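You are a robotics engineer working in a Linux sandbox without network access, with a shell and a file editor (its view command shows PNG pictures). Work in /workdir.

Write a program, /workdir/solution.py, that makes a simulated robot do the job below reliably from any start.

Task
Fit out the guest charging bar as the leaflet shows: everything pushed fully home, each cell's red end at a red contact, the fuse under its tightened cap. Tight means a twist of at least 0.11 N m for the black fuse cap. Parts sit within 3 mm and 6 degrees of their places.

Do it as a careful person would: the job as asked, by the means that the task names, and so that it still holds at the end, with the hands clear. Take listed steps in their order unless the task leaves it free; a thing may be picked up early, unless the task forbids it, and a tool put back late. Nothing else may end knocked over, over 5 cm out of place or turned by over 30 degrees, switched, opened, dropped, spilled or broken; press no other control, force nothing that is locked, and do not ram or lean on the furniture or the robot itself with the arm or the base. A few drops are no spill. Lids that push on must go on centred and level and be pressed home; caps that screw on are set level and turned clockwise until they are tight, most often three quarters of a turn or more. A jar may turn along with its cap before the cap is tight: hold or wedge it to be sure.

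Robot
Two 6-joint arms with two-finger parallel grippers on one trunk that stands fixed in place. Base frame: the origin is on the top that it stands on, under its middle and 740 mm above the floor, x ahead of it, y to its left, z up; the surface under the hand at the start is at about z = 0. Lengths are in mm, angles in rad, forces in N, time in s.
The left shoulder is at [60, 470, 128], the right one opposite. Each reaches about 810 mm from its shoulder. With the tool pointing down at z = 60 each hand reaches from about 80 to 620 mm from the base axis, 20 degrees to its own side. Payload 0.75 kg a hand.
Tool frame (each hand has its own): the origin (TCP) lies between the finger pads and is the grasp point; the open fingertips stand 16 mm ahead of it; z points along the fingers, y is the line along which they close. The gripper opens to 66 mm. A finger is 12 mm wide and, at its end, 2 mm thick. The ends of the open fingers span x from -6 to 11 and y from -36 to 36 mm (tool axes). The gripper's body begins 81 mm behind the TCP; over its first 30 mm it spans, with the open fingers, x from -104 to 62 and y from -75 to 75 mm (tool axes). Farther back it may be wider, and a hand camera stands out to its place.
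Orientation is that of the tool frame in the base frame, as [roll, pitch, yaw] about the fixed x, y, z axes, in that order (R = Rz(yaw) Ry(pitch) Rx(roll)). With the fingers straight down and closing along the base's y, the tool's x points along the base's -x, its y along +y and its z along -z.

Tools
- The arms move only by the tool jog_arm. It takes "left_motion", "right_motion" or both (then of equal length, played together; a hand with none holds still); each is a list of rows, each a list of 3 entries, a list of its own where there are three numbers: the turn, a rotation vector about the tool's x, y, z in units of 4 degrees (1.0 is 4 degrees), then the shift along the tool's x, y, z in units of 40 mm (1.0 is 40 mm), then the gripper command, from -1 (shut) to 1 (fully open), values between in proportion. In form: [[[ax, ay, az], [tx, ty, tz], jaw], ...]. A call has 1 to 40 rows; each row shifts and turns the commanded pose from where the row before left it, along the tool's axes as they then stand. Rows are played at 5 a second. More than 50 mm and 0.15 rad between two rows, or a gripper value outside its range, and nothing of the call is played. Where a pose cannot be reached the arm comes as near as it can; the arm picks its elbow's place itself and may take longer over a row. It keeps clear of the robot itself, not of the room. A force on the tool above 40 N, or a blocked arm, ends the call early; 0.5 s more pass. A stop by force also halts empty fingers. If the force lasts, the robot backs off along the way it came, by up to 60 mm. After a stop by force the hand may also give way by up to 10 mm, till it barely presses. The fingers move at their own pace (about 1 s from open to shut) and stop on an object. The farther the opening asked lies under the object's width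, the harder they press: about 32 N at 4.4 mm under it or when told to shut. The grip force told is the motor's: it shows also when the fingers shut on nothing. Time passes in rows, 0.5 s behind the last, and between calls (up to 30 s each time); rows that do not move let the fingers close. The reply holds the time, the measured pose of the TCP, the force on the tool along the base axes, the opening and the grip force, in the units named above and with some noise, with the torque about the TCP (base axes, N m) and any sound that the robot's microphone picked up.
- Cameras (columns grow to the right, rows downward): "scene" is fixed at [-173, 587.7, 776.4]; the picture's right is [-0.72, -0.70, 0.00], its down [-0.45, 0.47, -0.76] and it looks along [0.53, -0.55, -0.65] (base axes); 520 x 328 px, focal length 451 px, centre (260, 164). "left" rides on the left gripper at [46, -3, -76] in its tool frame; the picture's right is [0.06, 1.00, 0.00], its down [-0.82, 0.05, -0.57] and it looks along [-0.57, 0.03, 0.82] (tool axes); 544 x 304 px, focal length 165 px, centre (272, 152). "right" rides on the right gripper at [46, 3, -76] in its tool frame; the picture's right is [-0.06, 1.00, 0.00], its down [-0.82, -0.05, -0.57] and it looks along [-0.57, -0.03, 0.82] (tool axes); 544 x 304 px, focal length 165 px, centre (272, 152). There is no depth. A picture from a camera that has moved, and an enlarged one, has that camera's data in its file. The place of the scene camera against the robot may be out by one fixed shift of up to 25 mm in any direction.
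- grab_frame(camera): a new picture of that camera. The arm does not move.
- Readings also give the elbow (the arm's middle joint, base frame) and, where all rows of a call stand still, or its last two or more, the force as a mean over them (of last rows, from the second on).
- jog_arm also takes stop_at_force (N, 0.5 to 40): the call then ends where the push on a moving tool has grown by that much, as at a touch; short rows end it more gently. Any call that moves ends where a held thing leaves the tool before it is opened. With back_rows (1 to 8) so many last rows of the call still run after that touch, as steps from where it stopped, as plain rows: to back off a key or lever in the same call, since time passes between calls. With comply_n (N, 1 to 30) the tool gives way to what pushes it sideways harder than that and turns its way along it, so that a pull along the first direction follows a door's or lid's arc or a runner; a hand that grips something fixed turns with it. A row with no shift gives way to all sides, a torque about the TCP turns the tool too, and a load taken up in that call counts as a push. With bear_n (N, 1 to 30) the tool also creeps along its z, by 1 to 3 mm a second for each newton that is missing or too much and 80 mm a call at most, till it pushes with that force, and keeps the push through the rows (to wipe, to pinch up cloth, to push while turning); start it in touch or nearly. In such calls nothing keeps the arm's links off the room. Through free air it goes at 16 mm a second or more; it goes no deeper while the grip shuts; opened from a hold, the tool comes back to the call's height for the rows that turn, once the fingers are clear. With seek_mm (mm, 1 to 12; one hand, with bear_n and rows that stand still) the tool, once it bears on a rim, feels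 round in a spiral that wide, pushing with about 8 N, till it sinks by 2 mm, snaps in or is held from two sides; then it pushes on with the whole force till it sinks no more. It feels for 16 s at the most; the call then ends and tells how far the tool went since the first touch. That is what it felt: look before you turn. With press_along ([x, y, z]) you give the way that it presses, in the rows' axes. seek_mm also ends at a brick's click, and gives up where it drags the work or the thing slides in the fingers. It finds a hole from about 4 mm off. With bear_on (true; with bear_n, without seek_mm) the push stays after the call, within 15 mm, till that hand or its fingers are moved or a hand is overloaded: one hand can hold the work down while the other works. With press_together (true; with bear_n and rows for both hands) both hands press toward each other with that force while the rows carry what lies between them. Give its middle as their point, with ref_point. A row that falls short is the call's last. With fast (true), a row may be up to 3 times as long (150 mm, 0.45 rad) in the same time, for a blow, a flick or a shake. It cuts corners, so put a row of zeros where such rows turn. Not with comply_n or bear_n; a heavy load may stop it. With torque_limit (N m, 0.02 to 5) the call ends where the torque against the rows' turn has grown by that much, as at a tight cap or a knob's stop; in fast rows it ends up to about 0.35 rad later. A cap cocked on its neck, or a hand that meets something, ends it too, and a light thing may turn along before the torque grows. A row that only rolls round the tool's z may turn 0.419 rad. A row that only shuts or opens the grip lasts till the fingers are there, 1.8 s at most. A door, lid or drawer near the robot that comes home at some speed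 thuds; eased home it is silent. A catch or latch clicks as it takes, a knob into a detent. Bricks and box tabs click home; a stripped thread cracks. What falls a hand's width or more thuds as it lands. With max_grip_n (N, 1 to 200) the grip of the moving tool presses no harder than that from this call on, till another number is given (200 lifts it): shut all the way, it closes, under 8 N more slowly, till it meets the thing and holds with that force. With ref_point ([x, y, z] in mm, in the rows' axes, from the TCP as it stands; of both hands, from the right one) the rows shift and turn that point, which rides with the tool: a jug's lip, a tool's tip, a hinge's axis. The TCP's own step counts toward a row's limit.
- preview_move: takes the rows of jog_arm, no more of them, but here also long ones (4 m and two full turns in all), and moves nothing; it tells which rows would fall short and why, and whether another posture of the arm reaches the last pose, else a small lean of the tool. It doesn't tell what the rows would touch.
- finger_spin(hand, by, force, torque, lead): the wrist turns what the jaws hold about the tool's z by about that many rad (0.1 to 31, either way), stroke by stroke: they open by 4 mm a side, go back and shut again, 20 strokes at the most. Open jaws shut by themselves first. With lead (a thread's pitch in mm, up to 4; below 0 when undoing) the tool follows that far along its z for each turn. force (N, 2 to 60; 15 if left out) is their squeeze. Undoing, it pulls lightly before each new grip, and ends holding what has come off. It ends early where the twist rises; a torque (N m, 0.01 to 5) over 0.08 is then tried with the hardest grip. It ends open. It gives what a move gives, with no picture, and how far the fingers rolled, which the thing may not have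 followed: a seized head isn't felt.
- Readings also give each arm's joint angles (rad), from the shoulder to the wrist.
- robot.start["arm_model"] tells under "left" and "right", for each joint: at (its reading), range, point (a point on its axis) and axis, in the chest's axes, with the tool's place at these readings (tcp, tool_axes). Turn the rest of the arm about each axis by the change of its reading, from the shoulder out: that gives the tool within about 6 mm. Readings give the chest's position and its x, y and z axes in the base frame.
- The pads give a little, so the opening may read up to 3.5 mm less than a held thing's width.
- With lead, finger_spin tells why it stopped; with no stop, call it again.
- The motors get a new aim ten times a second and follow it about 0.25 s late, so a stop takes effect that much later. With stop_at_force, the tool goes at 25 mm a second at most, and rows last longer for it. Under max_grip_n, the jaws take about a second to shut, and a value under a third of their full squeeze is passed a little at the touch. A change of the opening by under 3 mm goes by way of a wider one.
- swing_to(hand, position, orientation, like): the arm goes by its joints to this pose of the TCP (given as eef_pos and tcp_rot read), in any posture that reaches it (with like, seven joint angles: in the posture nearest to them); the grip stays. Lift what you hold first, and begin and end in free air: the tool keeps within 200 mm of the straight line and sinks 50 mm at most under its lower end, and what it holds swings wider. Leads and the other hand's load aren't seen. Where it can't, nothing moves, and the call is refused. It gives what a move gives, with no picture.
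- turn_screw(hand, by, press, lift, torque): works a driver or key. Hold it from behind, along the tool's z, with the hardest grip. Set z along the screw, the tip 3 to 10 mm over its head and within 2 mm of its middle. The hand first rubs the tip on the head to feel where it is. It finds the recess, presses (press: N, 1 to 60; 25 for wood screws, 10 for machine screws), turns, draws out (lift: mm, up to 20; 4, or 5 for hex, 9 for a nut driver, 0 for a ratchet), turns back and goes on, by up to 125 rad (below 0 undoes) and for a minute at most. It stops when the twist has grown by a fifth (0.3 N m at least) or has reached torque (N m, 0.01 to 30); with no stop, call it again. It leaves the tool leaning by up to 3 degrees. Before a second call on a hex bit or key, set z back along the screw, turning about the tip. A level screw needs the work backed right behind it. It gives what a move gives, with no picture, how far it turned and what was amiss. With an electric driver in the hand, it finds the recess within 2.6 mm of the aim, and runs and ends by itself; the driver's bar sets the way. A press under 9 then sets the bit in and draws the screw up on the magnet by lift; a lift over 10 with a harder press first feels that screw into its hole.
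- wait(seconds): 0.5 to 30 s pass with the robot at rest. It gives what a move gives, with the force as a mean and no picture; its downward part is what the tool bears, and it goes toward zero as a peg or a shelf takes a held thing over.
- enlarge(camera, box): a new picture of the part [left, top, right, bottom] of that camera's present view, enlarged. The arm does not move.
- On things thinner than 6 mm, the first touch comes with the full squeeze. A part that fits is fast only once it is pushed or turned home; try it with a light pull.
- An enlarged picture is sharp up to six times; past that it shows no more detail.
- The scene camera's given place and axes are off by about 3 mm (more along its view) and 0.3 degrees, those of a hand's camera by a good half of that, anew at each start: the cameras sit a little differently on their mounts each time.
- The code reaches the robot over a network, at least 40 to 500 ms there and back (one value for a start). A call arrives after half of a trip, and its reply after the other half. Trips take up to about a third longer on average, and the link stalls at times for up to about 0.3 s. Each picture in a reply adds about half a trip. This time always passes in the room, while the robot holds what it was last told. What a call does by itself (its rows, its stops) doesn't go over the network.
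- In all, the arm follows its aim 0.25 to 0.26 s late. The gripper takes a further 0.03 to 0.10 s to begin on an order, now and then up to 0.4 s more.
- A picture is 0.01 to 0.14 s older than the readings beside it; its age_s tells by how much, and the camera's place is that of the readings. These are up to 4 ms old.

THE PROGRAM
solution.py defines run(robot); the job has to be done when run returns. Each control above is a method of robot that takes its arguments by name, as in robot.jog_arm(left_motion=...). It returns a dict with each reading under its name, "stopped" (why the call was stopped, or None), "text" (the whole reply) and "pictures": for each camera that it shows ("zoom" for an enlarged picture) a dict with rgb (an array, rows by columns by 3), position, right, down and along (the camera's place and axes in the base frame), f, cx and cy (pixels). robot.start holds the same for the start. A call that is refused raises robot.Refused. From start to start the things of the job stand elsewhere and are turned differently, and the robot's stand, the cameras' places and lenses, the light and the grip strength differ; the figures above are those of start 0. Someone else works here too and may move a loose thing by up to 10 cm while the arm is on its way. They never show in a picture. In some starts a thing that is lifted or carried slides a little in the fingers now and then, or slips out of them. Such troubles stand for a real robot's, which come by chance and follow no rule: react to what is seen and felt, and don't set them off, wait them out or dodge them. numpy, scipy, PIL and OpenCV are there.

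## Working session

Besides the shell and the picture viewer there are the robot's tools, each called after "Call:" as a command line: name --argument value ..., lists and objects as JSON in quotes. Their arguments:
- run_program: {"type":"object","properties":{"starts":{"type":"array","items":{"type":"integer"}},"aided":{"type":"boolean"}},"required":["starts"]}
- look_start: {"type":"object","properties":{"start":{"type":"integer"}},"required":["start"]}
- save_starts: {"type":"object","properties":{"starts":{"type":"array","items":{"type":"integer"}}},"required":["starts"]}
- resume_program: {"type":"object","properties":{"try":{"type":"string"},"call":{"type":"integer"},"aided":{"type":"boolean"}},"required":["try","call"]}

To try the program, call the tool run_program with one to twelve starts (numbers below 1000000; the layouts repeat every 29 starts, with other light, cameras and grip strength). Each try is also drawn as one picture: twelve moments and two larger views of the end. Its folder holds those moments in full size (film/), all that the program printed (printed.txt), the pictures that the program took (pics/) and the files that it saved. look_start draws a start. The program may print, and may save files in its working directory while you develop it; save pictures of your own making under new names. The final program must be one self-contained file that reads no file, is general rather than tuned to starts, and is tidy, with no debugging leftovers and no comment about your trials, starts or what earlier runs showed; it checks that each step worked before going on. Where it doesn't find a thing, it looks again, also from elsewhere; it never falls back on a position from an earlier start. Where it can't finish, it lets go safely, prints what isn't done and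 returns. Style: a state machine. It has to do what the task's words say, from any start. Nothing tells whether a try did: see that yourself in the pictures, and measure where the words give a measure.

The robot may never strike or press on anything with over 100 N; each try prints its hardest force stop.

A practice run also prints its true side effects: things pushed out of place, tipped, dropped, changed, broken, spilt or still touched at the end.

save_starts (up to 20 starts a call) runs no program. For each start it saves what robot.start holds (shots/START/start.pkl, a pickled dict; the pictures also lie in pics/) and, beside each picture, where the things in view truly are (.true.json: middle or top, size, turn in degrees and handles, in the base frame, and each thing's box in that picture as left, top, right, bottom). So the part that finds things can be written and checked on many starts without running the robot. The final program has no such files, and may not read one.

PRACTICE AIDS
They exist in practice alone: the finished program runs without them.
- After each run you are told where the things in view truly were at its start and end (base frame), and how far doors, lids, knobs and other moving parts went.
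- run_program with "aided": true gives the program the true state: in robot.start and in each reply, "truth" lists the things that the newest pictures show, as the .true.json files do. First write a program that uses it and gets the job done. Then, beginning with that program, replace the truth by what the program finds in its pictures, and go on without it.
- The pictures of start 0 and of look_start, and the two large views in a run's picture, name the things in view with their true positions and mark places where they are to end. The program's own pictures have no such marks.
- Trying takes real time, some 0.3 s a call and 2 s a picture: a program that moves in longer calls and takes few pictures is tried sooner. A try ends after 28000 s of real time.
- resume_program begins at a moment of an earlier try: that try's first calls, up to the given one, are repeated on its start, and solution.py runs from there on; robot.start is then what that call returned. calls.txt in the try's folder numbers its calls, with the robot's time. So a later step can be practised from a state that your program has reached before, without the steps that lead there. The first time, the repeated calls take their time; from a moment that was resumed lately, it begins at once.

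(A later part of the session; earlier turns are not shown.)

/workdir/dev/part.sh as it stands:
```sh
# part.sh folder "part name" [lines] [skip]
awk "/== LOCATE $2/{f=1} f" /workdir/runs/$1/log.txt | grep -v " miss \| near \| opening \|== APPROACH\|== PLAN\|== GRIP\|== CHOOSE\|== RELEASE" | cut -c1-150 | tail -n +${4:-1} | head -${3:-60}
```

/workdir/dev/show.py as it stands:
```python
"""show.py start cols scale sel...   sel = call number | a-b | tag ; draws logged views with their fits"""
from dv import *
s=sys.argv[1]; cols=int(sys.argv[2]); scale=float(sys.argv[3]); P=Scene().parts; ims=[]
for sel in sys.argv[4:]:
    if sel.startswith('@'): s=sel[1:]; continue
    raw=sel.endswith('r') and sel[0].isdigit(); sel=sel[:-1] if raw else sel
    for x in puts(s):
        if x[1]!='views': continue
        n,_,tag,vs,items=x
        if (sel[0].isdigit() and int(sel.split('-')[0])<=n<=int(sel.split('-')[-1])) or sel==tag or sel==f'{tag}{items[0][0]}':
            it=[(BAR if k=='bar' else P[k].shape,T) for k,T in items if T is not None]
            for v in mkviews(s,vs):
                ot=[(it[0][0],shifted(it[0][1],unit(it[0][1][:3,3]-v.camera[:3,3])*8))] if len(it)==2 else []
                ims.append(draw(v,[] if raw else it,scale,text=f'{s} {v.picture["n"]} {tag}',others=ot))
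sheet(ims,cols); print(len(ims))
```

Call:
run_program --starts '[226,213,215,216,227,228,231,239,237,255,254,232]'

```text
start 226: the program ran to its end; ended at 1315 s after 687 calls; force stops 1, the hardest at 44 N; side effects: none; picture: runs/027_start226/film.png
truly, at the start (base frame, mm): white usb charger middle [272.0, 226.0, 13.0], turned 69.0 degrees; black usb charger middle [433.0, 253.0, 13.0], turned -77.0 degrees; red travel adaptor middle [348.0, 0.0, 29.0], turned 90.0 degrees; silver battery charger middle [348.0, -90.0, 34.0], turned 90.0 degrees; green blanking plug middle [294.0, -185.0, 14.0], turned 93.0 degrees; yellow night light middle [292.0, -122.0, 11.0], turned -167.0 degrees; teal mini fan middle [416.0, 35.0, 55.0], turned 90.0 degrees; blue flat-pin charger middle [465.0, 90.0, 17.0], turned 90.0 degrees; purple cell middle [390.0, -185.0, 35.0], turned -90.0 degrees; purple cell middle [428.0, -185.0, 35.0], turned 90.0 degrees; black fuse cap middle [162.0, -311.0, 13.0], turned 35.0 degrees; power bank leaflet middle [573.0, 580.0, 133.0], turned -90.0 degrees; yellow fuse middle [316.0, 359.0, 23.0], turned -90.0 degrees; orange case lid middle [370.0, 580.0, 9.0], turned -90.0 degrees; thumb screw middle [312.0, 313.0, 19.0], turned 90.0 degrees; small parts block middle [280.0, 345.0, 10.0], turned -90.0 degrees
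truly, at the end (base frame, mm): white usb charger middle [230.0, 144.0, 51.0], turned 90.0 degrees; black usb charger middle [230.0, 56.0, 51.0], turned 90.0 degrees; red travel adaptor middle [230.0, -32.0, 45.0], turned 90.0 degrees; silver battery charger middle [230.0, -120.0, 50.0], turned 90.0 degrees; green blanking plug middle [230.0, -208.0, 40.0], turned -90.0 degrees; yellow night light middle [230.0, 144.0, 101.0], turned -91.0 degrees; teal mini fan middle [230.0, 56.0, 111.0], turned 90.0 degrees; blue flat-pin charger middle [230.0, -32.0, 75.0], turned 89.0 degrees; purple cell middle [242.0, -120.0, 73.0], turned 91.0 degrees; purple cell middle [217.0, -120.0, 73.0], turned 90.0 degrees; black fuse cap middle [230.0, -272.0, 53.0], turned -86.0 degrees; blue disc middle [240.0, -470.0, 16.0], turned -70.0 degrees; yellow fuse middle [316.0, 359.0, 23.0], turned -90.0 degrees; yellow disc middle [370.0, -470.0, 13.0], turned -70.0 degrees; small parts block middle [280.0, 345.0, 10.0], turned -90.0 degrees; winder foot middle [250.0, -640.0, 58.0], turned -90.0 degrees
white USB charger, insert: it does not go in
The bar is fitted out.

start 213: the program ran to its end; ended at 868 s after 459 calls; force stops 0; side effects: none; picture: runs/027_start213/film.png
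truly, at the start (base frame, mm): ceramic fuse middle [428.0, -245.0, 20.0], turned 90.0 degrees; white usb charger middle [356.0, 228.0, 13.0], turned -110.0 degrees; black usb charger middle [349.0, 117.0, 34.0], turned 27.0 degrees; red travel adaptor middle [398.0, 0.0, 29.0], turned 90.0 degrees; silver battery charger middle [398.0, -90.0, 34.0], turned 90.0 degrees; green blanking plug middle [228.0, -360.0, 19.0], turned -123.0 degrees; yellow night light middle [428.0, 245.0, 30.0], turned -135.0 degrees; teal mini fan middle [466.0, 35.0, 55.0], turned 90.0 degrees; blue flat-pin charger middle [508.0, 200.0, 23.0], turned -88.0 degrees; purple cell middle [440.0, -185.0, 35.0], turned -90.0 degrees; purple cell middle [478.0, -185.0, 35.0], turned 90.0 degrees; black fuse cap middle [540.0, -308.0, 13.0], turned 177.0 degrees; plug block middle [428.0, -40.0, 18.0], turned -90.0 degrees; thumb screw middle [318.0, 313.0, 19.0], turned 90.0 degrees; thumb screw middle [362.0, 313.0, 19.0], turned 90.0 degrees; small parts block middle [330.0, 345.0, 10.0], turned -90.0 degrees
truly, at the end (base frame, mm): ceramic fuse middle [280.0, -272.0, 45.0], turned -30.0 degrees; white usb charger middle [280.0, 144.0, 51.0], turned 90.0 degrees; black usb charger middle [280.0, 56.0, 51.0], turned -90.0 degrees; red travel adaptor middle [280.0, -32.0, 45.0], turned 90.0 degrees; silver battery charger middle [280.0, -120.0, 50.0], turned 90.0 degrees; green blanking plug middle [280.0, -208.0, 40.0], turned -90.0 degrees; yellow night light middle [280.0, 144.0, 101.0], turned 90.0 degrees; teal mini fan middle [280.0, 56.0, 111.0], turned 90.0 degrees; blue flat-pin charger middle [280.0, -31.0, 75.0], turned -90.0 degrees; purple cell middle [267.0, -120.0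, 73.0], turned 90.0 degrees; purple cell middle [292.0, -120.0, 73.0], turned 90.0 degrees; black fuse cap middle [280.0, -272.0, 53.0], turned -118.0 degrees; blue disc middle [290.0, -470.0, 16.0], turned -70.0 degrees; battery case middle [295.0, 580.0, 11.0], turned -90.0 degrees; circuit board middle [316.0, 359.0, 24.0], turned -90.0 degrees; yellow fuse middle [366.0, 359.0, 23.0], turned -90.0 degrees
The bar is fitted out.

start 215: the program ran to its end; ended at 940 s after 506 calls; force stops 0; side effects: none; picture: runs/027_start215/film.png
truly, at the start (base frame, mm): ceramic fuse middle [378.0, -245.0, 20.0], turned 90.0 degrees; white usb charger middle [386.0, 235.0, 13.0], turned -95.0 degrees; black usb charger middle [198.0, 229.0, 13.0], turned -162.0 degrees; red travel adaptor middle [348.0, 0.0, 29.0], turned 90.0 degrees; silver battery charger middle [348.0, -90.0, 34.0], turned 90.0 degrees; green blanking plug middle [294.0, -181.0, 14.0], turned -87.0 degrees; yellow night light middle [291.0, 175.0, 30.0], turned 19.0 degrees; teal mini fan middle [416.0, 35.0, 55.0], turned 90.0 degrees; blue flat-pin charger middle [292.0, 9.0, 23.0], turned 84.0 degrees; purple cell middle [389.0, -185.0, 35.0], turned -90.0 degrees; purple cell middle [427.0, -185.0, 35.0], turned 90.0 degrees; black fuse cap middle [397.0, -301.0, 13.0], turned 173.0 degrees; plug block middle [378.0, -40.0, 18.0], turned -90.0 degrees; charging bar leaflet middle [567.0, -57.0, 133.0], turned -92.0 degrees; yellow disc middle [370.0, -470.0, 13.0], turned -70.0 degrees; thumb screw middle [312.0, 313.0, 19.0], turned 90.0 degrees
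truly, at the end (base frame, mm): ceramic fuse middle [230.0, -271.0, 45.0], turned 83.0 degrees; white usb charger middle [230.0, 144.0, 51.0], turned 90.0 degrees; black usb charger middle [230.0, 56.0, 51.0], turned 90.0 degrees; red travel adaptor middle [230.0, -32.0, 45.0], turned -90.0 degrees; silver battery charger middle [230.0, -120.0, 50.0], turned 90.0 degrees; green blanking plug middle [230.0, -208.0, 40.0], turned 90.0 degrees; yellow night light middle [230.0, 144.0, 101.0], turned 90.0 degrees; teal mini fan middle [230.0, 56.0, 111.0], turned 90.0 degrees; blue flat-pin charger middle [230.0, -31.0, 75.0], turned -90.0 degrees; purple cell middle [243.0, -120.0, 73.0], turned 90.0 degrees; purple cell middle [217.0, -120.0, 73.0], turned 90.0 degrees; black fuse cap middle [230.0, -272.0, 53.0], turned 179.0 degrees; blue disc middle [240.0, -470.0, 16.0], turned -70.0 degrees; circuit board middle [266.0, 359.0, 24.0], turned -90.0 degrees; yellow fuse middle [316.0, 359.0, 23.0], turned -90.0 degrees; yellow disc middle [370.0, -470.0, 13.0], turned -70.0 degrees
black USB charger, approach: it is no longer there
black USB charger, search: it was not where it had been
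The bar is fitted out.

start 216: the program ran to its end; ended at 1101 s after 522 calls; force stops 0; side effects: none; picture: runs/027_start216/film.png
truly, at the start (base frame, mm): ceramic fuse middle [428.0, -295.0, 20.0], turned 89.0 degrees; white usb charger middle [574.0, 153.0, 13.0], turned -48.0 degrees; black usb charger middle [346.0, -13.0, 27.0], turned 90.0 degrees; red travel adaptor middle [402.0, 176.0, 24.0], turned 98.0 degrees; silver battery charger middle [399.0, -140.0, 34.0], turned 89.0 degrees; green blanking plug middle [572.0, -395.0, 19.0], turned 108.0 degrees; yellow night light middle [469.0, 64.0, 45.0], turned 89.0 degrees; teal mini fan middle [469.0, -16.0, 55.0], turned 89.0 degrees; blue flat-pin charger middle [488.0, -361.0, 14.0], turned 166.0 degrees; purple cell middle [440.0, -235.0, 35.0], turned -91.0 degrees; purple cell middle [478.0, -236.0, 35.0], turned 89.0 degrees; black fuse cap middle [219.0, -290.0, 13.0], turned -144.0 degrees; thumb screw middle [362.0, 263.0, 19.0], turned 90.0 degrees; thumb screw middle [318.0, 263.0, 19.0], turned 90.0 degrees; plug block middle [430.0, -90.0, 18.0], turned -91.0 degrees; yellow fuse middle [366.0, 309.0, 23.0], turned -90.0 degrees
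truly, at the end (base frame, mm): ceramic fuse middle [280.0, -323.0, 45.0], turned -76.0 degrees; white usb charger middle [280.0, 94.0, 51.0], turned -90.0 degrees; black usb charger middle [280.0, 6.0, 51.0], turned -90.0 degrees; red travel adaptor middle [280.0, -82.0, 45.0], turned -90.0 degrees; silver battery charger middle [280.0, -170.0, 50.0], turned 90.0 degrees; green blanking plug middle [280.0, -258.0, 40.0], turned 90.0 degrees; yellow night light middle [280.0, 94.0, 101.0], turned 88.0 degrees; teal mini fan middle [280.0, 4.0, 111.0], turned 89.0 degrees; blue flat-pin charger middle [280.0, -81.0, 75.0], turned -89.0 degrees; purple cell middle [292.0, -170.0, 73.0], turned 90.0 degrees; purple cell middle [267.0, -170.0, 73.0], turned 90.0 degrees; black fuse cap middle [280.0, -322.0, 53.0], turned 114.0 degrees; blue disc middle [290.0, -520.0, 16.0], turned -70.0 degrees; battery case middle [295.0, 530.0, 11.0], turned -90.0 degrees; circuit board middle [316.0, 309.0, 24.0], turned -90.0 degrees; orange case lid middle [420.0, 530.0, 9.0], turned -90.0 degrees
The bar is fitted out.

start 227: the program ran to its end; ended at 1336 s after 683 calls; force stops 0; side effects: none; picture: runs/027_start227/film.png
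truly, at the start (base frame, mm): white usb charger middle [496.0, 236.0, 13.0], turned -168.0 degrees; black usb charger middle [298.0, 95.0, 32.0], turned 121.0 degrees; red travel adaptor middle [348.0, 0.0, 29.0], turned 90.0 degrees; silver battery charger middle [348.0, -90.0, 34.0], turned 90.0 degrees; green blanking plug middle [457.0, -353.0, 19.0], turned 130.0 degrees; yellow night light middle [468.0, 19.0, 12.0], turned 25.0 degrees; teal mini fan middle [416.0, 35.0, 55.0], turned 90.0 degrees; blue flat-pin charger middle [416.0, -45.0, 31.0], turned 90.0 degrees; purple cell middle [390.0, -185.0, 35.0], turned -90.0 degrees; purple cell middle [428.0, -185.0, 35.0], turned 90.0 degrees; black fuse cap middle [266.0, -361.0, 13.0], turned 144.0 degrees; plug block middle [378.0, -40.0, 18.0], turned -90.0 degrees; charging bar leaflet middle [579.0, -60.0, 133.0], turned -90.0 degrees; thumb screw middle [268.0, 313.0, 19.0], turned 90.0 degrees; thumb screw middle [312.0, 313.0, 19.0], turned 90.0 degrees; blue disc middle [240.0, -470.0, 16.0], turned -70.0 degrees
truly, at the end (base frame, mm): white usb charger middle [230.0, 144.0, 51.0], turned 90.0 degrees; black usb charger middle [230.0, 56.0, 51.0], turned -90.0 degrees; red travel adaptor middle [230.0, -32.0, 45.0], turned -90.0 degrees; silver battery charger middle [230.0, -120.0, 50.0], turned 90.0 degrees; green blanking plug middle [230.0, -208.0, 40.0], turned 90.0 degrees; yellow night light middle [230.0, 143.0, 101.0], turned 90.0 degrees; teal mini fan middle [230.0, 54.0, 111.0], turned 90.0 degrees; blue flat-pin charger middle [230.0, -32.0, 75.0], turned 89.0 degrees; purple cell middle [243.0, -120.0, 73.0], turned 90.0 degrees; purple cell middle [218.0, -120.0, 73.0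], turned 90.0 degrees; black fuse cap middle [230.0, -272.0, 53.0], turned 155.0 degrees; blue disc middle [240.0, -470.0, 16.0], turned -70.0 degrees; circuit board middle [266.0, 359.0, 24.0], turned -90.0 degrees; battery case middle [245.0, 580.0, 11.0], turned -90.0 degrees; yellow fuse middle [316.0, 359.0, 23.0], turned -90.0 degrees; yellow disc middle [370.0, -470.0, 13.0], turned -70.0 degrees
teal mini fan, grip: the fingers met something
teal mini fan, check: it is not home
yellow night light, insert: it slipped out of the fingers
yellow night light, approach: it is no longer there
yellow night light, insert: it does not go in
The bar is fitted out.

start 228: the program ran to its end; ended at 939 s after 445 calls; force stops 0; side effects: none; picture: runs/027_start228/film.png
truly, at the start (base frame, mm): ceramic fuse middle [415.0, -194.0, 20.0], turned 89.0 degrees; white usb charger middle [396.0, 202.0, 35.0], turned 89.0 degrees; black usb charger middle [394.0, 127.0, 35.0], turned 89.0 degrees; red travel adaptor middle [392.0, 52.0, 29.0], turned 89.0 degrees; silver battery charger middle [389.0, -38.0, 34.0], turned 89.0 degrees; green blanking plug middle [498.0, -314.0, 19.0], turned 131.0 degrees; yellow night light middle [359.0, 280.0, 30.0], turned -130.0 degrees; teal mini fan middle [461.0, 85.0, 55.0], turned 89.0 degrees; blue flat-pin charger middle [409.0, -254.0, 23.0], turned 167.0 degrees; purple cell middle [428.0, -134.0, 35.0], turned -91.0 degrees; purple cell middle [466.0, -135.0, 35.0], turned 89.0 degrees; black fuse cap middle [314.0, -286.0, 13.0], turned -35.0 degrees; plug block middle [421.0, 11.0, 18.0], turned -91.0 degrees; thumb screw middle [318.0, 363.0, 19.0], turned 90.0 degrees; thumb screw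 middle [362.0, 363.0, 19.0], turned 90.0 degrees; blue disc middle [290.0, -420.0, 16.0], turned -70.0 degrees
truly, at the end (base frame, mm): ceramic fuse middle [280.0, -222.0, 45.0], turned 28.0 degrees; white usb charger middle [280.0, 194.0, 51.0], turned -90.0 degrees; black usb charger middle [280.0, 106.0, 51.0], turned 90.0 degrees; red travel adaptor middle [280.0, 18.0, 45.0], turned 90.0 degrees; silver battery charger middle [280.0, -70.0, 50.0], turned 90.0 degrees; green blanking plug middle [280.0, -158.0, 40.0], turned 90.0 degrees; yellow night light middle [280.0, 194.0, 101.0], turned -90.0 degrees; teal mini fan middle [280.0, 107.0, 111.0], turned 88.0 degrees; blue flat-pin charger middle [280.0, 18.0, 75.0], turned 90.0 degrees; purple cell middle [292.0, -70.0, 74.0], turned 91.0 degrees; purple cell middle [267.0, -70.0, 73.0], turned 90.0 degrees; black fuse cap middle [280.0, -222.0, 53.0], turned 110.0 degrees; circuit board middle [316.0, 409.0, 24.0], turned -90.0 degrees; blue disc middle [290.0, -420.0, 16.0], turned -70.0 degrees; thumb screw middle [318.0, 363.0, 19.0], turned 90.0 degrees; yellow fuse middle [366.0, 409.0, 23.0], turned -90.0 degrees
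The bar is fitted out.

start 231: the program ran to its end; ended at 906 s after 497 calls; force stops 0; side effects: none; picture: runs/027_start231/film.png
truly, at the start (base frame, mm): white usb charger middle [458.0, 176.0, 13.0], turned 64.0 degrees; black usb charger middle [345.0, 90.0, 28.0], turned 90.0 degrees; red travel adaptor middle [398.0, -50.0, 29.0], turned 90.0 degrees; silver battery charger middle [355.0, -214.0, 33.0], turned 97.0 degrees; green blanking plug middle [344.0, -301.0, 15.0], turned 96.0 degrees; yellow night light middle [352.0, 150.0, 30.0], turned 65.0 degrees; teal mini fan middle [466.0, -15.0, 55.0], turned 90.0 degrees; blue flat-pin charger middle [466.0, -95.0, 31.0], turned 90.0 degrees; purple cell middle [439.0, -235.0, 35.0], turned -90.0 degrees; purple cell middle [477.0, -235.0, 35.0], turned 90.0 degrees; black fuse cap middle [498.0, -384.0, 13.0], turned 20.0 degrees; plug block middle [428.0, -90.0, 18.0], turned -90.0 degrees; thumb screw middle [318.0, 263.0, 19.0], turned 90.0 degrees; thumb screw middle [362.0, 263.0, 19.0], turned 90.0 degrees; charging bar leaflet middle [617.0, -112.0, 133.0], turned -92.0 degrees; small parts block middle [330.0, 295.0, 10.0], turned -90.0 degrees
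truly, at the end (base frame, mm): white usb charger middle [280.0, 94.0, 51.0], turned 90.0 degrees; black usb charger middle [280.0, 6.0, 51.0], turned -90.0 degrees; red travel adaptor middle [280.0, -82.0, 45.0], turned 90.0 degrees; silver battery charger middle [280.0, -170.0, 50.0], turned 90.0 degrees; green blanking plug middle [280.0, -258.0, 40.0], turned 90.0 degrees; yellow night light middle [280.0, 94.0, 101.0], turned 90.0 degrees; teal mini fan middle [280.0, 5.0, 111.0], turned 90.0 degrees; blue flat-pin charger middle [280.0, -82.0, 75.0], turned 90.0 degrees; purple cell middle [267.0, -170.0, 73.0], turned 90.0 degrees; purple cell middle [292.0, -170.0, 73.0], turned 90.0 degrees; black fuse cap middle [280.0, -322.0, 53.0], turned 67.0 degrees; blue disc middle [290.0, -520.0, 16.0], turned -70.0 degrees; battery case middle [295.0, 530.0, 11.0], turned -90.0 degrees; circuit board middle [316.0, 309.0, 24.0], turned -90.0 degrees; yellow disc middle [420.0, -520.0, 13.0], turned -70.0 degrees; orange case lid middle [420.0, 530.0, 9.0], turned -90.0 degrees
green blanking plug, grip: the fingers met something
The bar is fitted out.

start 239: the program ran to its end; ended at 1099 s after 499 calls; force stops 0; side effects: none; picture: runs/027_start239/film.png
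truly, at the start (base frame, mm): white usb charger middle [398.0, 100.0, 35.0], turned 90.0 degrees; black usb charger middle [344.0, -210.0, 25.0], turned 90.0 degrees; red travel adaptor middle [350.0, -55.0, 25.0], turned -90.0 degrees; silver battery charger middle [379.0, -406.0, 29.0], turned -168.0 degrees; green blanking plug middle [468.0, -377.0, 19.0], turned 109.0 degrees; yellow night light middle [344.0, -143.0, 11.0], turned 171.0 degrees; teal mini fan middle [466.0, -15.0, 55.0], turned 90.0 degrees; blue flat-pin charger middle [466.0, -95.0, 31.0], turned 90.0 degrees; purple cell middle [458.0, -276.0, 31.0], turned -98.0 degrees; purple cell middle [478.0, -235.0, 35.0], turned 90.0 degrees; black fuse cap middle [570.0, -384.0, 13.0], turned 17.0 degrees; orange case lid middle [420.0, 530.0, 9.0], turned -90.0 degrees; yellow disc middle [420.0, -520.0, 13.0], turned -70.0 degrees; battery case middle [295.0, 530.0, 11.0], turned -90.0 degrees; power bank leaflet middle [623.0, 530.0, 133.0], turned -90.0 degrees; yellow fuse middle [366.0, 309.0, 23.0], turned -90.0 degrees
truly, at the end (base frame, mm): white usb charger middle [280.0, 94.0, 51.0], turned -90.0 degrees; black usb charger middle [280.0, 6.0, 51.0], turned 90.0 degrees; red travel adaptor middle [280.0, -82.0, 45.0], turned 90.0 degrees; silver battery charger middle [280.0, -170.0, 50.0], turned 90.0 degrees; green blanking plug middle [280.0, -258.0, 40.0], turned -90.0 degrees; yellow night light middle [281.0, 94.0, 101.0], turned -91.0 degrees; teal mini fan middle [280.0, 5.0, 111.0], turned 90.0 degrees; blue flat-pin charger middle [280.0, -82.0, 75.0], turned 90.0 degrees; purple cell middle [292.0, -170.0, 73.0], turned 90.0 degrees; purple cell middle [267.0, -170.0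, 73.0], turned 90.0 degrees; black fuse cap middle [280.0, -322.0, 53.0], turned -32.0 degrees; blue disc middle [290.0, -520.0, 16.0], turned -70.0 degrees; battery case middle [295.0, 530.0, 11.0], turned -90.0 degrees; circuit board middle [316.0, 309.0, 24.0], turned -90.0 degrees; yellow disc middle [420.0, -520.0, 13.0], turned -70.0 degrees; orange case lid middle [420.0, 530.0, 9.0], turned -90.0 degrees
yellow night light, grip: the fingers did not close on it as planned
The bar is fitted out.

start 237: the program ran to its end; ended at 996 s after 514 calls; force stops 3, the hardest at 49 N; side effects: none; picture: runs/027_start237/film.png
truly, at the start (base frame, mm): white usb charger middle [349.0, 320.0, 13.0], turned -145.0 degrees; black usb charger middle [469.0, 345.0, 13.0], turned 31.0 degrees; red travel adaptor middle [414.0, 81.0, 29.0], turned 89.0 degrees; silver battery charger middle [412.0, -9.0, 34.0], turned 89.0 degrees; green blanking plug middle [409.0, -99.0, 24.0], turned 89.0 degrees; yellow night light middle [348.0, 180.0, 12.0], turned -15.0 degrees; teal mini fan middle [482.0, 114.0, 55.0], turned 89.0 degrees; blue flat-pin charger middle [481.0, 34.0, 31.0], turned 89.0 degrees; purple cell middle [451.0, -105.0, 35.0], turned -91.0 degrees; purple cell middle [489.0, -124.0, 35.0], turned 97.0 degrees; black fuse cap middle [403.0, -280.0, 13.0], turned -67.0 degrees; plug block middle [443.0, 40.0, 18.0], turned -91.0 degrees; thumb screw middle [318.0, 413.0, 19.0], turned 90.0 degrees; thumb screw middle [362.0, 413.0, 19.0], turned 90.0 degrees; blue disc middle [290.0, -370.0, 16.0], turned -70.0 degrees; yellow disc middle [420.0, -370.0, 13.0], turned -70.0 degrees
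truly, at the end (base frame, mm): white usb charger middle [280.0, 244.0, 51.0], turned 90.0 degrees; black usb charger middle [280.0, 156.0, 51.0], turned 90.0 degrees; red travel adaptor middle [280.0, 68.0, 45.0], turned 90.0 degrees; silver battery charger middle [280.0, -20.0, 50.0], turned 90.0 degrees; green blanking plug middle [280.0, -108.0, 40.0], turned 90.0 degrees; yellow night light middle [280.0, 242.0, 101.0], turned 92.0 degrees; teal mini fan middle [280.0, 156.0, 111.0], turned 91.0 degrees; blue flat-pin charger middle [280.0, 69.0, 75.0], turned 90.0 degrees; purple cell middle [292.0, -20.0, 74.0], turned 90.0 degrees; purple cell middle [267.0, -20.0, 73.0], turned 90.0 degrees; black fuse cap middle [280.0, -172.0, 53.0], turned 163.0 degrees; circuit board middle [316.0, 459.0, 24.0], turned -90.0 degrees; thumb screw middle [318.0, 413.0, 19.0], turned 90.0 degrees; winder foot middle [300.0, -540.0, 58.0], turned -90.0 degrees; small parts block middle [330.0, 445.0, 10.0], turned -90.0 degrees; yellow fuse middle [366.0, 459.0, 23.0], turned -90.0 degrees
yellow night light, grip: the fingers met something
yellow night light, grip: the fingers met something
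yellow night light, grip: the fingers met something
The bar is fitted out.

start 255: the program ran to its end; ended at 1116 s after 546 calls; force stops 0; side effects: none; picture: runs/027_start255/film.png
truly, at the start (base frame, mm): ceramic fuse middle [378.0, -245.0, 20.0], turned 90.0 degrees; white usb charger middle [272.0, 226.0, 13.0], turned 69.0 degrees; black usb charger middle [433.0, 253.0, 13.0], turned -77.0 degrees; red travel adaptor middle [348.0, 0.0, 29.0], turned 90.0 degrees; silver battery charger middle [348.0, -90.0, 34.0], turned 90.0 degrees; green blanking plug middle [294.0, -185.0, 14.0], turned 93.0 degrees; yellow night light middle [292.0, -122.0, 11.0], turned -167.0 degrees; teal mini fan middle [416.0, 35.0, 55.0], turned 90.0 degrees; blue flat-pin charger middle [465.0, 90.0, 17.0], turned 90.0 degrees; purple cell middle [390.0, -185.0, 35.0], turned -90.0 degrees; purple cell middle [428.0, -185.0, 35.0], turned 90.0 degrees; black fuse cap middle [162.0, -311.0, 13.0], turned 35.0 degrees; plug block middle [378.0, -40.0, 18.0], turned -90.0 degrees; charging bar leaflet middle [579.0, -60.0, 133.0], turned -90.0 degrees; yellow disc middle [370.0, -470.0, 13.0], turned -70.0 degrees; blue disc middle [240.0, -470.0, 16.0], turned -70.0 degrees
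truly, at the end (base frame, mm): ceramic fuse middle [230.0, -272.0, 45.0], turned -98.0 degrees; white usb charger middle [230.0, 144.0, 51.0], turned -90.0 degrees; black usb charger middle [230.0, 56.0, 51.0], turned 90.0 degrees; red travel adaptor middle [230.0, -32.0, 45.0], turned -90.0 degrees; silver battery charger middle [230.0, -120.0, 50.0], turned 90.0 degrees; green blanking plug middle [230.0, -208.0, 40.0], turned -90.0 degrees; yellow night light middle [230.0, 144.0, 101.0], turned -92.0 degrees; teal mini fan middle [230.0, 57.0, 111.0], turned 91.0 degrees; blue flat-pin charger middle [230.0, -32.0, 75.0], turned 89.0 degrees; purple cell middle [242.0, -120.0, 73.0], turned 90.0 degrees; purple cell middle [217.0, -120.0, 73.0], turned 90.0 degrees; black fuse cap middle [230.0, -272.0, 53.0], turned 132.0 degrees; blue disc middle [240.0, -470.0, 16.0], turned -70.0 degrees; circuit board middle [266.0, 359.0, 24.0], turned -90.0 degrees; battery case middle [245.0, 580.0, 11.0], turned -90.0 degrees; yellow fuse middle [316.0, 359.0, 23.0], turned -90.0 degrees
The bar is fitted out.

start 254: the program ran to its end; ended at 939 s after 481 calls; force stops 0; side effects: none; picture: runs/027_start254/film.png
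truly, at the start (base frame, mm): white usb charger middle [345.0, 225.0, 28.0], turned 90.0 degrees; black usb charger middle [518.0, 145.0, 21.0], turned -90.0 degrees; red travel adaptor middle [398.0, 100.0, 29.0], turned 90.0 degrees; silver battery charger middle [464.0, 337.0, 29.0], turned 117.0 degrees; green blanking plug middle [342.0, -58.0, 14.0], turned -90.0 degrees; yellow night light middle [376.0, 335.0, 30.0], turned -129.0 degrees; teal mini fan middle [466.0, 135.0, 55.0], turned 90.0 degrees; blue flat-pin charger middle [348.0, -164.0, 28.0], turned 31.0 degrees; purple cell middle [440.0, -85.0, 35.0], turned -90.0 degrees; purple cell middle [478.0, -85.0, 35.0], turned 90.0 degrees; black fuse cap middle [462.0, -223.0, 13.0], turned 142.0 degrees; plug block middle [428.0, 60.0, 18.0], turned -90.0 degrees; charging bar leaflet middle [629.0, 40.0, 133.0], turned -90.0 degrees; thumb screw middle [318.0, 413.0, 19.0], turned 90.0 degrees; blue disc middle [290.0, -370.0, 16.0], turned -70.0 degrees; thumb screw middle [362.0, 413.0, 19.0], turned 90.0 degrees
truly, at the end (base frame, mm): white usb charger middle [280.0, 244.0, 51.0], turned -90.0 degrees; black usb charger middle [280.0, 156.0, 51.0], turned -90.0 degrees; red travel adaptor middle [280.0, 68.0, 45.0], turned 90.0 degrees; silver battery charger middle [280.0, -20.0, 50.0], turned 90.0 degrees; green blanking plug middle [280.0, -108.0, 40.0], turned 90.0 degrees; yellow night light middle [279.0, 244.0, 101.0], turned 88.0 degrees; teal mini fan middle [279.0, 157.0, 111.0], turned -90.0 degrees; blue flat-pin charger middle [279.0, 68.0, 75.0], turned 90.0 degrees; purple cell middle [292.0, -20.0, 73.0], turned 90.0 degrees; purple cell middle [267.0, -20.0, 73.0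], turned 90.0 degrees; black fuse cap middle [280.0, -172.0, 53.0], turned 19.0 degrees; circuit board middle [316.0, 459.0, 24.0], turned -90.0 degrees; thumb screw middle [318.0, 413.0, 19.0], turned 90.0 degrees; winder foot middle [300.0, -540.0, 58.0], turned -90.0 degrees; yellow fuse middle [366.0, 459.0, 23.0], turned -90.0 degrees; small parts block middle [330.0, 445.0, 10.0], turned -90.0 degrees
The bar is fitted out.

start 232: the program ran to its end; ended at 1016 s after 527 calls; force stops 1, the hardest at 40 N; side effects: none; picture: runs/027_start232/film.png
truly, at the start (base frame, mm): ceramic fuse middle [378.0, -245.0, 20.0], turned 90.0 degrees; white usb charger middle [295.0, -12.0, 28.0], turned 90.0 degrees; black usb charger middle [266.0, 238.0, 19.0], turned 64.0 degrees; red travel adaptor middle [348.0, 0.0, 29.0], turned 90.0 degrees; silver battery charger middle [348.0, -90.0, 34.0], turned 90.0 degrees; green blanking plug middle [294.0, 88.0, 14.0], turned -89.0 degrees; yellow night light middle [291.0, -134.0, 30.0], turned -38.0 degrees; teal mini fan middle [416.0, 35.0, 55.0], turned 90.0 degrees; blue flat-pin charger middle [293.0, -250.0, 23.0], turned -178.0 degrees; purple cell middle [390.0, -185.0, 35.0], turned -90.0 degrees; purple cell middle [428.0, -185.0, 35.0], turned 90.0 degrees; black fuse cap middle [319.0, -376.0, 13.0], turned -1.0 degrees; plug block middle [378.0, -40.0, 18.0], turned -90.0 degrees; charging bar leaflet middle [564.0, -56.0, 133.0], turned -89.0 degrees; yellow disc middle [370.0, -470.0, 13.0], turned -70.0 degrees; blue disc middle [240.0, -470.0, 16.0], turned -70.0 degrees
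truly, at the end (base frame, mm): ceramic fuse middle [230.0, -273.0, 45.0], turned -25.0 degrees; white usb charger middle [230.0, 144.0, 51.0], turned -90.0 degrees; black usb charger middle [230.0, 56.0, 51.0], turned -90.0 degrees; red travel adaptor middle [230.0, -32.0, 45.0], turned -90.0 degrees; silver battery charger middle [230.0, -120.0, 50.0], turned 90.0 degrees; green blanking plug middle [230.0, -208.0, 40.0], turned 90.0 degrees; yellow night light middle [230.0, 144.0, 101.0], turned -89.0 degrees; teal mini fan middle [230.0, 56.0, 111.0], turned 90.0 degrees; blue flat-pin charger middle [230.0, -32.0, 75.0], turned -90.0 degrees; purple cell middle [243.0, -120.0, 73.0], turned 90.0 degrees; purple cell middle [218.0, -120.0, 73.0], turned 90.0 degrees; black fuse cap middle [230.0, -272.0, 53.0], turned -155.0 degrees; blue disc middle [240.0, -470.0, 16.0], turned -70.0 degrees; circuit board middle [266.0, 359.0, 24.0], turned -90.0 degrees; battery case middle [245.0, 580.0, 11.0], turned -90.0 degrees; yellow fuse middle [316.0, 359.0, 23.0], turned -90.0 degrees
purple cell, carry: it slipped out of the fingers
solution.py:1965: UserWarning: Gimbal lock detected. Setting third angle to zero since it is not possible to uniquely determine all angles.
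  state = getattr(self, state.name.lower())()
black USB charger, check: it is not home
The bar is fitted out.
```

```bash
cd /workdir/dev; for s in 226 237 232; do echo "=== $s"; grep -n -i -B5 -A3 "stop" ../runs/027_start$s/log.txt | grep -v -i "torque" | grep -v -E "twist|stroke|shut" | cut -c1-220 | head -48; done; sed -n 95,211p src/40_arm.py
```

```text
=== 226
--
167-[202 436s] peck [0. 0.] [-0.61 -0.98 21.16] [-0.22 1.94 11.47] IN [0.1, 2.4, 4.0]
168-[202 436s] == PRESS green blanking plug cpu 53
169-[203 438s] press 8 [0.2 2.62 3.05] [1.2 0. 0.1] [2.7, 0.6, 12.8]
170-[204 439s] HEARD snap
171-[204 439s] press 16 [-0.44 3.07 -3.29] [1.6 0.9 0.5] [-1.1, 1.6, 22.3]
172:[205 441s] STOPPED stopped in row 4 (right hand): the force on the tool passed its limit at 44 N (the readings are from after the stop); the commanded pose is now the measured one
173-[205 441s] press 18.00 [-0.49 3.83 -3.84] [1.8 1.1 1.1] [-1.7, -1.9, 0.8]
174-[206 442s] eased [-0.65 4.01 -4.02] [-8.5, -8.2, 34.8]
175-[206 442s] == RELEASE green blanking plug cpu 53
=== 237
--
437-[437 835s] == APPROACH yellow night light cpu 100
438-[440 846s] near [-0.4 0.9 -1. 0.5 0.6 0.1] 0.72 0.70 161.00 0.98
439-[442 848s] near [-0.1 -0.4 -0.4 0.2 0.1 -0. ] 0.71 0.73 160.29 0.98
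440-[442 848s] == GRIP yellow night light cpu 100
441-[443 850s] miss 18 [ 0.44 0.83 -0.68] [1.4, 0.7, 4.1]
442:[445 853s] STOPPED stopped in row 4 (left hand): the force on the tool passed its limit at 44 N (the readings are from after the stop); the commanded pose is now the measured one
443-[445 853s] miss 0 [ -3.28 -3.53 -11.18] [-3.5, 1.4, 3.5]
444-[445 853s] SETBACK the fingers met something
445-[445 853s] == RECOVER yellow night light cpu 100
--
451-[450 860s] == APPROACH yellow night light cpu 104
452-[453 869s] near [ 0.2 0.3 -0.1 0.1 0.1 -0.1] 0.73 0.70 161.83 1.00
453-[455 872s] near [-0.2 -0.6 -0.4 0.3 -0. -0.1] 0.72 0.72 161.03 0.98
454-[455 872s] == GRIP yellow night light cpu 105
455-[456 874s] miss 18 [-0.07 -0.64 -0.52] [-0.1, 2.0, 4.8]
456:[458 876s] STOPPED stopped in row 4 (left hand): the force on the tool passed its limit at 49 N (the readings are from after the stop); the commanded pose is now the measured one
457-[458 876s] miss 0 [ -3.69 -4.68 -10.9 ] [-2.5, 1.9, 4.3]
458-[458 876s] SETBACK the fingers met something
459-[458 876s] == RECOVER yellow night light cpu 105
--
465-[463 883s] == APPROACH yellow night light cpu 109
466-[466 894s] near [ 0.1 -0.8 1.5 -0. 0.1 -0.1] 0.69 0.65 136.24 0.96
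467-[468 896s] near [-0.3 -1.6 -1.5 -0.3 0.7 0.3] 0.67 0.62 131.78 0.96
468-[468 896s] == GRIP yellow night light cpu 109
469-[469 898s] miss 18 [ 1.22 -0.02 0.6 ] [0.2, 1.9, 4.4]
470:[471 901s] STOPPED stopped in row 4 (left hand): the force on the tool passed its limit at 46 N (the readings are from after the stop); the commanded pose is now the measured one
471-[471 901s] miss 0 [-2.99 -3.41 -9.96] [-3.4, 1.7, 4.3]
472-[471 901s] SETBACK the fingers met something
473-[471 901s] == RECOVER yellow night light cpu 109
=== 232
--
233-[251 538s] miss 18 [-0.1 -1.33 -0.91] [1.1, 0.6, 4.7]
234-[254 542s] miss 0 [-0.59 -0.77 -0.53] [0.4, 2.3, 4.2]
235-[255 544s] opening 13.90 of 14.40 miss [-0.87 -0.36 0.97] 5.30
236-[256 545s] opening 12.90 of 14.40 miss [-0.87 -0.36 0.97] 31.60
237-[256 545s] == CARRY purple cell cpu 71
238:[257 547s] STOPPED stopped in row 8 (right hand): the held thing left the tool; the commanded pose is now the measured one
239-[257 547s] SETBACK it slipped out of the fingers
240-[257 547s] == RECOVER purple cell cpu 71
241-[259 551s] == CHOOSE purple cell cpu 71
--
348-[367 733s] peck [0. 0.] [ 0.26 -0.7 21.54] [-0.17 0.96 11.8 ] IN [-0.3, 0.6, 4.2]
349-[367 733s] == PRESS black USB charger cpu 92
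350-[368 735s] press 8 [-0.21 0.89 5.94] [-0.8 0. 0.4] [4.9, -10.2, 11.9]
351-[369 736s] press 16 [-0.52 1.04 3.87] [-1.1 0.1 0.2] [7.6, -13.2, 19.0]
352-[370 738s] press 23 [-1.15 1.19 3.31] [-1.5 0.5 0.3] [12.8, -20.7, 24.7]
353:[371 739s] STOPPED stopped in row 4 (left hand): the force on the tool passed its limit at 40 N (the readings are from after the stop); the commanded pose is now the measured one
354-[371 739s] press 29 [-1.73 1.02 2.96] [-1.9 0.9 0.4] [-2.6, -0.2, -4.0]
355-[372 740s] eased [-1.63 1.42 2.96] [13.3, -28.4, 14.6]
356-[373 740s] in hand [ 0.1 -0.2 -0.1 1.1 0.2 0.8] 0.72 200.80
        self.read = self.read_pose()
        self.heard += str(self.reply.get("heard") or "")
        return self.reply

    def forget_command(self):
        self.commanded, self.sag = self.read, np.zeros(6)

    def play(self, commands, **options):
        """Command these poses in turn. Returns why the robot stopped early, if it did."""
        rows = []
        for command in commands:
            start, whole = self.commanded, gap(command, self.commanded)
            count = int(max(norm(whole[:3]) / 48, norm(whole[3:]) / 0.145)) + 1
            for k in range(count):
                step = inv(self.commanded) @ nudged(start, whole * (k + 1) / count)
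                rows.append([(rotvec_of(step) / (4 * DEG)).round(5).tolist(), (step[:3, 3] / 40).round(5).tolist(), self.jaw])
                self.commanded = self.commanded @ step
            self.commanded = command
        for first in range(0, len(rows), 40):
            stopped = self.call("jog_arm", **{self.side + "_motion": rows[first:first + 40]}, **options)["stopped"]
            if stopped:
                self.forget_command()
                return stopped
        return None

    def swing(self, route, pace=36.0):
        """Go through these joint angles in free air."""
        joints, commands = inverse(self.shoulder, self.commanded), []
        for goal in np.array(route) + self.sag:
            trial = [forward(self.shoulder, q) for q in np.linspace(joints, goal, 9)]
            steps = np.array([gap(b, a) for a, b in zip(trial, trial[1:])])
            count = int(8 * max(norm(steps[:, :3]).max() / pace, norm(steps[:, 3:]).max() / 0.135)) + 1
            commands += [forward(self.shoulder, q) for q in np.linspace(joints, goal, count + 1)[1:]]
            joints = goal
        stopped = self.play(commands + commands[-1:])
        if np.abs(self.joints - joints).max() > 3.5 * DEG:
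            self.forget_command()
        return stopped

    def glide(self, goal, pace=8.0, push=None, rest=1, **options):
        """Go straight to a pose, each joint's command leading by what its friction takes up.

        A push (force, point) is built up on the way by bending the joints' springs."""
        start, whole = self.tool, gap(goal, self.tool)
        count = int(max(norm(whole[:3]), 300 * norm(whole[3:])) / pace) + 2
        shares = np.sin(np.linspace(0, np.pi / 2, count + 1))
        path = self.joints_for(np.array([nudged(start, whole * share) for share in shares]))
        reach = norm(goal[:2, 3] - self.shoulder[:2])
        ways = np.clip(np.diff(path, axis=0) / np.diff(shares)[:, None] / (0.05 * DEG), -1, 1)
        commands = path[1:] + self.sag - DROOP_BY_REACH * (reach - 290) + ways * (FRICTION + FRICTION_BY_REACH * reach)
        if push is not None:
            force, point = push
            wrench = np.r_[force, np.cross(point - goal[:3, 3], force)]
            commands += shares[1:, None] * (wrench @ jacobian(self.shoulder, path[-1] + self.offsets)) / SPRINGS
        commands = [forward(self.shoulder, joints) for joints in commands]
        stopped = self.play(commands + commands[-1:] * rest, **options)
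        if push is None and not stopped:
            self.learn_sag(path[-1], np.where(np.abs(path[-1] - path[0]) > 0.6 * DEG, 0.8, 0.45))
        return stopped

    def learn_sag(self, wanted, gains):
        """Add to the commands what the joints fall short, as far as it shows at the tool."""
        effect = jacobian(self.shoulder, wanted) * np.repeat([1, 120], 3)[:, None]
        weight = effect.T @ effect
        short = np.linalg.solve(weight + 90 ** 2 * np.eye(6), weight @ (wanted - self.joints))
        self.sag += np.clip(gains * short, -DEG, DEG)

    def miss(self, goal, point):
        """By how much a point that rides with the tool, given where it is at the goal, falls short of that."""
        return point - apply(self.tool @ inv(goal), point)

    def settle(self, goal, point, tolerance, tries=4):
        """Glide to a pose till a point that rides with the tool is there within the tolerance, sideways."""
        for _ in range(tries):
            if self.glide(goal):
                return False
            if norm(self.miss(goal, point) * (1, 1, 0.4)) < tolerance:
                return True
        return False

    def roll(self, angle, **options):
        """Turn the hand about its own axis."""
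        count = int(abs(angle) / 0.14) + 1
        return self.play([self.commanded @ spin(angle * k / count) for k in [*range(1, count + 1), count]], **options)

    @property
    def bearing(self):
        """The force with which the tool is read to press down, in N."""
        return self.reply[self.side + "_force"][2]

    @property
    def twist(self):
        """The torque against the hand's clockwise roll, in N m."""
        return -float(self.read[:3, 2] @ self.reply[self.side + "_ft_torque"])

    def set_jaw(self, opening, **options):
        self.jaw = float(np.clip(2 * opening / OPEN - 1, -1, 1))
        return self.play([self.commanded] * 2, **options)

    def view_from(self, tool, opening=None, picture=None):
        covers = fingers(inv(self.mount), self.opening if opening is None else opening)
        return View(picture or self.lens, tool @ self.mount, self.white, covers)

    def photograph(self, points):
        """An enlarged picture that takes in these points, as far as the camera sees them."""
        whole = self.view_from(self.tool)
        pixels = np.clip(whole.project(points)[0], 0, whole.size)
        half = whole.size / 2 * np.clip((np.ptp(pixels, axis=0) / whole.size).max(), 1 / 6, 1)
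        middle = np.clip((pixels.min(0) + pixels.max(0)) / 2, half, whole.size - half)
        frame = np.rint(np.r_[middle - half, middle + half]).astype(int).tolist()
        reply = self.robot.enlarge(camera=self.side, box=frame)
        picture = reply["pictures"]["zoom"]
        picture["n"] = D.n  #D
        self.read = camera_of(picture) @ inv(self.told_mount)
        self.heard += str(reply.get("heard") or "")
        return self.view_from(self.tool, picture=picture)
```

```bash
cd /workdir/dev; bash part.sh 027_start237 yellow 52 | cut -c1-170; python3 show.py 027_start237 3 1.0 437 442 468 
```

```text
[433 830s] == LOCATE yellow night light cpu 95
[437 835s] located [348.2 158.7 12.5 -74. -74.7 -18.3] [0.74 0.74 0.74] 1.00 moved [ 0. 0.6 0.7 0.8 1. -0.2]
[437 835s] leg left w 28 tilt 60.00 tool [352.4 201.2 23.5 163.7 -24.8 -84.8] goal [280.9 242.2 80. 0. 0. 90.2] True
[445 853s] STOPPED stopped in row 4 (left hand): the force on the tool passed its limit at 44 N (the readings are from after the stop); the commanded 
[445 853s] SETBACK the fingers met something
[445 853s] == RECOVER yellow night light cpu 100
[446 856s] == LOCATE yellow night light cpu 100
[450 860s] located [348. 159.2 11.3 71.9 74.9 160.2] [0.75 0.75 0.75] 1.00 moved [ 0.3 -0. 0.3 -0.2 -1.1 0.4]
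[450 860s] leg left w 28 tilt 60.00 tool [351.8 201.6 22.7 164.2 -24.4 -84.5] goal [280.9 242.2 80. 0. 0. -89.8] True
[458 876s] STOPPED stopped in row 4 (left hand): the force on the tool passed its limit at 49 N (the readings are from after the stop); the commanded 
[458 876s] SETBACK the fingers met something
[458 876s] == RECOVER yellow night light cpu 105
[459 879s] == LOCATE yellow night light cpu 105
[463 883s] located [348.2 159.3 11.1 71.6 75. 159.9] [0.72 0.73 0.72] 1.00 moved [ 0.2 0.5 0.2 -0.4 -0.2 0.2]
[463 883s] leg left w 28 tilt -60.00 tool [ 352.4 196.8 24.8 -164.4 24.3 95.5] goal [280.9 242.2 80. 0. 0. -89.8] True
[471 901s] STOPPED stopped in row 4 (left hand): the force on the tool passed its limit at 46 N (the readings are from after the stop); the commanded 
[471 901s] SETBACK the fingers met something
[471 901s] == RECOVER yellow night light cpu 109
[472 904s] == LOCATE yellow night light cpu 109
[476 909s] located [347.6 157.9 12.4 -72.5 -74.7 -19.3] [0.78 0.78 0.78] 1.00 moved [-0.4 0.9 1.3 0.2 -0.4 -0.2]
[476 909s] leg left w 12 tilt 80.00 tool [351.3 171.7 25.5 165.3 -5.1 -89.9] goal [280.9 242.2 80. 0. 0. 90.2] True
[486 934s] == CARRY yellow night light cpu 114
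[489 946s] slid [ 0.4 -0.2 0.5 0.4 -0.1 -0.2] 1.01
[489 946s] in hand [ 0.5 -0.2 0.4 0.4 -0. -0.2] 0.46 96.73
[489 946s] base [-0.07 -1.99 1.6 ] total [-0.1 -2. 1.6 0.5 -0.1 -0.2] 0.73 76.60
[489 946s] offset [ 1.54 -0.24 38.77] [-1.2 0.5 -0.5]
[489 946s] room 6.81 leeway 0.16 support 0.46
[489 946s] == INSERT yellow night light cpu 115
[491 948s] in hand [-0.1 0. 0.2 0.1 0. 0. ] 0.51 98.73
[491 948s] base [ 0.19 0.17 -0.24] total [ 0.1 -1.8 1.4 0.1 0.1 -0.3] 0.74 32.56
[491 948s] offset [ 1.91 -2.19 19.63] [-0.5 -0.9 0. ]
[493 952s] peck [0. 0.] [-0.41 -0.13 12.03] [ 0.8 -0.46 6.52] IN [-8.5, 10.7, 15.8]
[494 952s] in hand [-0.1 -0.1 0.1 0.4 0. -0.1] 0.49 85.87
[494 952s] base [ 0.39 -1.05 0.48] total [ 0.5 -2.9 1.8 0. 0.1 -0.2] 0.76 33.34
[494 952s] offset [ 0.14 -0.04 6.86] [-0.5 -0.3 -0.4]
[496 954s] in hand [ 0.1 0. -0.1 -0.2 0.1 -0. ] 0.49 97.27
[496 954s] base [-0.55 0. 0.58] total [-0. -2.9 2.4 0. -0. 0.1] 0.77 24.03
[496 954s] offset [ 0.39 -0.48 16.03] [-0.2 -0.1 -0.2]
[500 960s] peck [0. 0.76] [ 0.56 0.58 12.21] [0.49 0.9 3.99] IN [0.7, 3.9, 9.9]
[500 960s] == PRESS yellow night light cpu 116
[501 962s] HEARD snap
[501 962s] press 8 [ 0.55 1.15 -1.68] [0.5 0.2 0.6] [-1.3, 7.7, 18.1]
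[502 963s] press 13 [ 0.97 0.92 -1.92] [0.8 0.3 0.9] [-3.7, 11.5, 30.2]
[503 964s] eased [ 0.5 0.91 -1.75] [2.7, 3.8, -6.6]
[505 970s] == CHECK yellow night light cpu 116
[506 970s] base [-0.3 -0.87 1.89] total [-0.3 -0.9 1.9 0. 0. -0. ] 0.80 44.35
[506 970s] check yellow night light [-0.1 -0.6 -0.5 1.1 0.2 2.2] 0.76 127.30 0.98 of 2.00
[506 970s] == INSPECT yellow night light cpu 116
[508 977s] base [ 0.62 -0.33 1.01] total [ 0.6 -0.3 1. -0. -0. 0. ] 0.90 1004.30
[508 977s] check black USB charger [ 0.5 -0.1 -0.6 -0.1 -0.7 -0. ] 0.87 121.57 0.97 of 2.00
[508 977s] base [ 0.6 -0.33 0.92] total [ 0.6 -0.3 0.9 -0.1 -0. 0. ] 0.90 1005.94
[508 977s] check white USB charger [ 0.2 -0.5 0.5 1.8 0.7 0.2] 0.62 121.11 1.00 of 2.00
4
```

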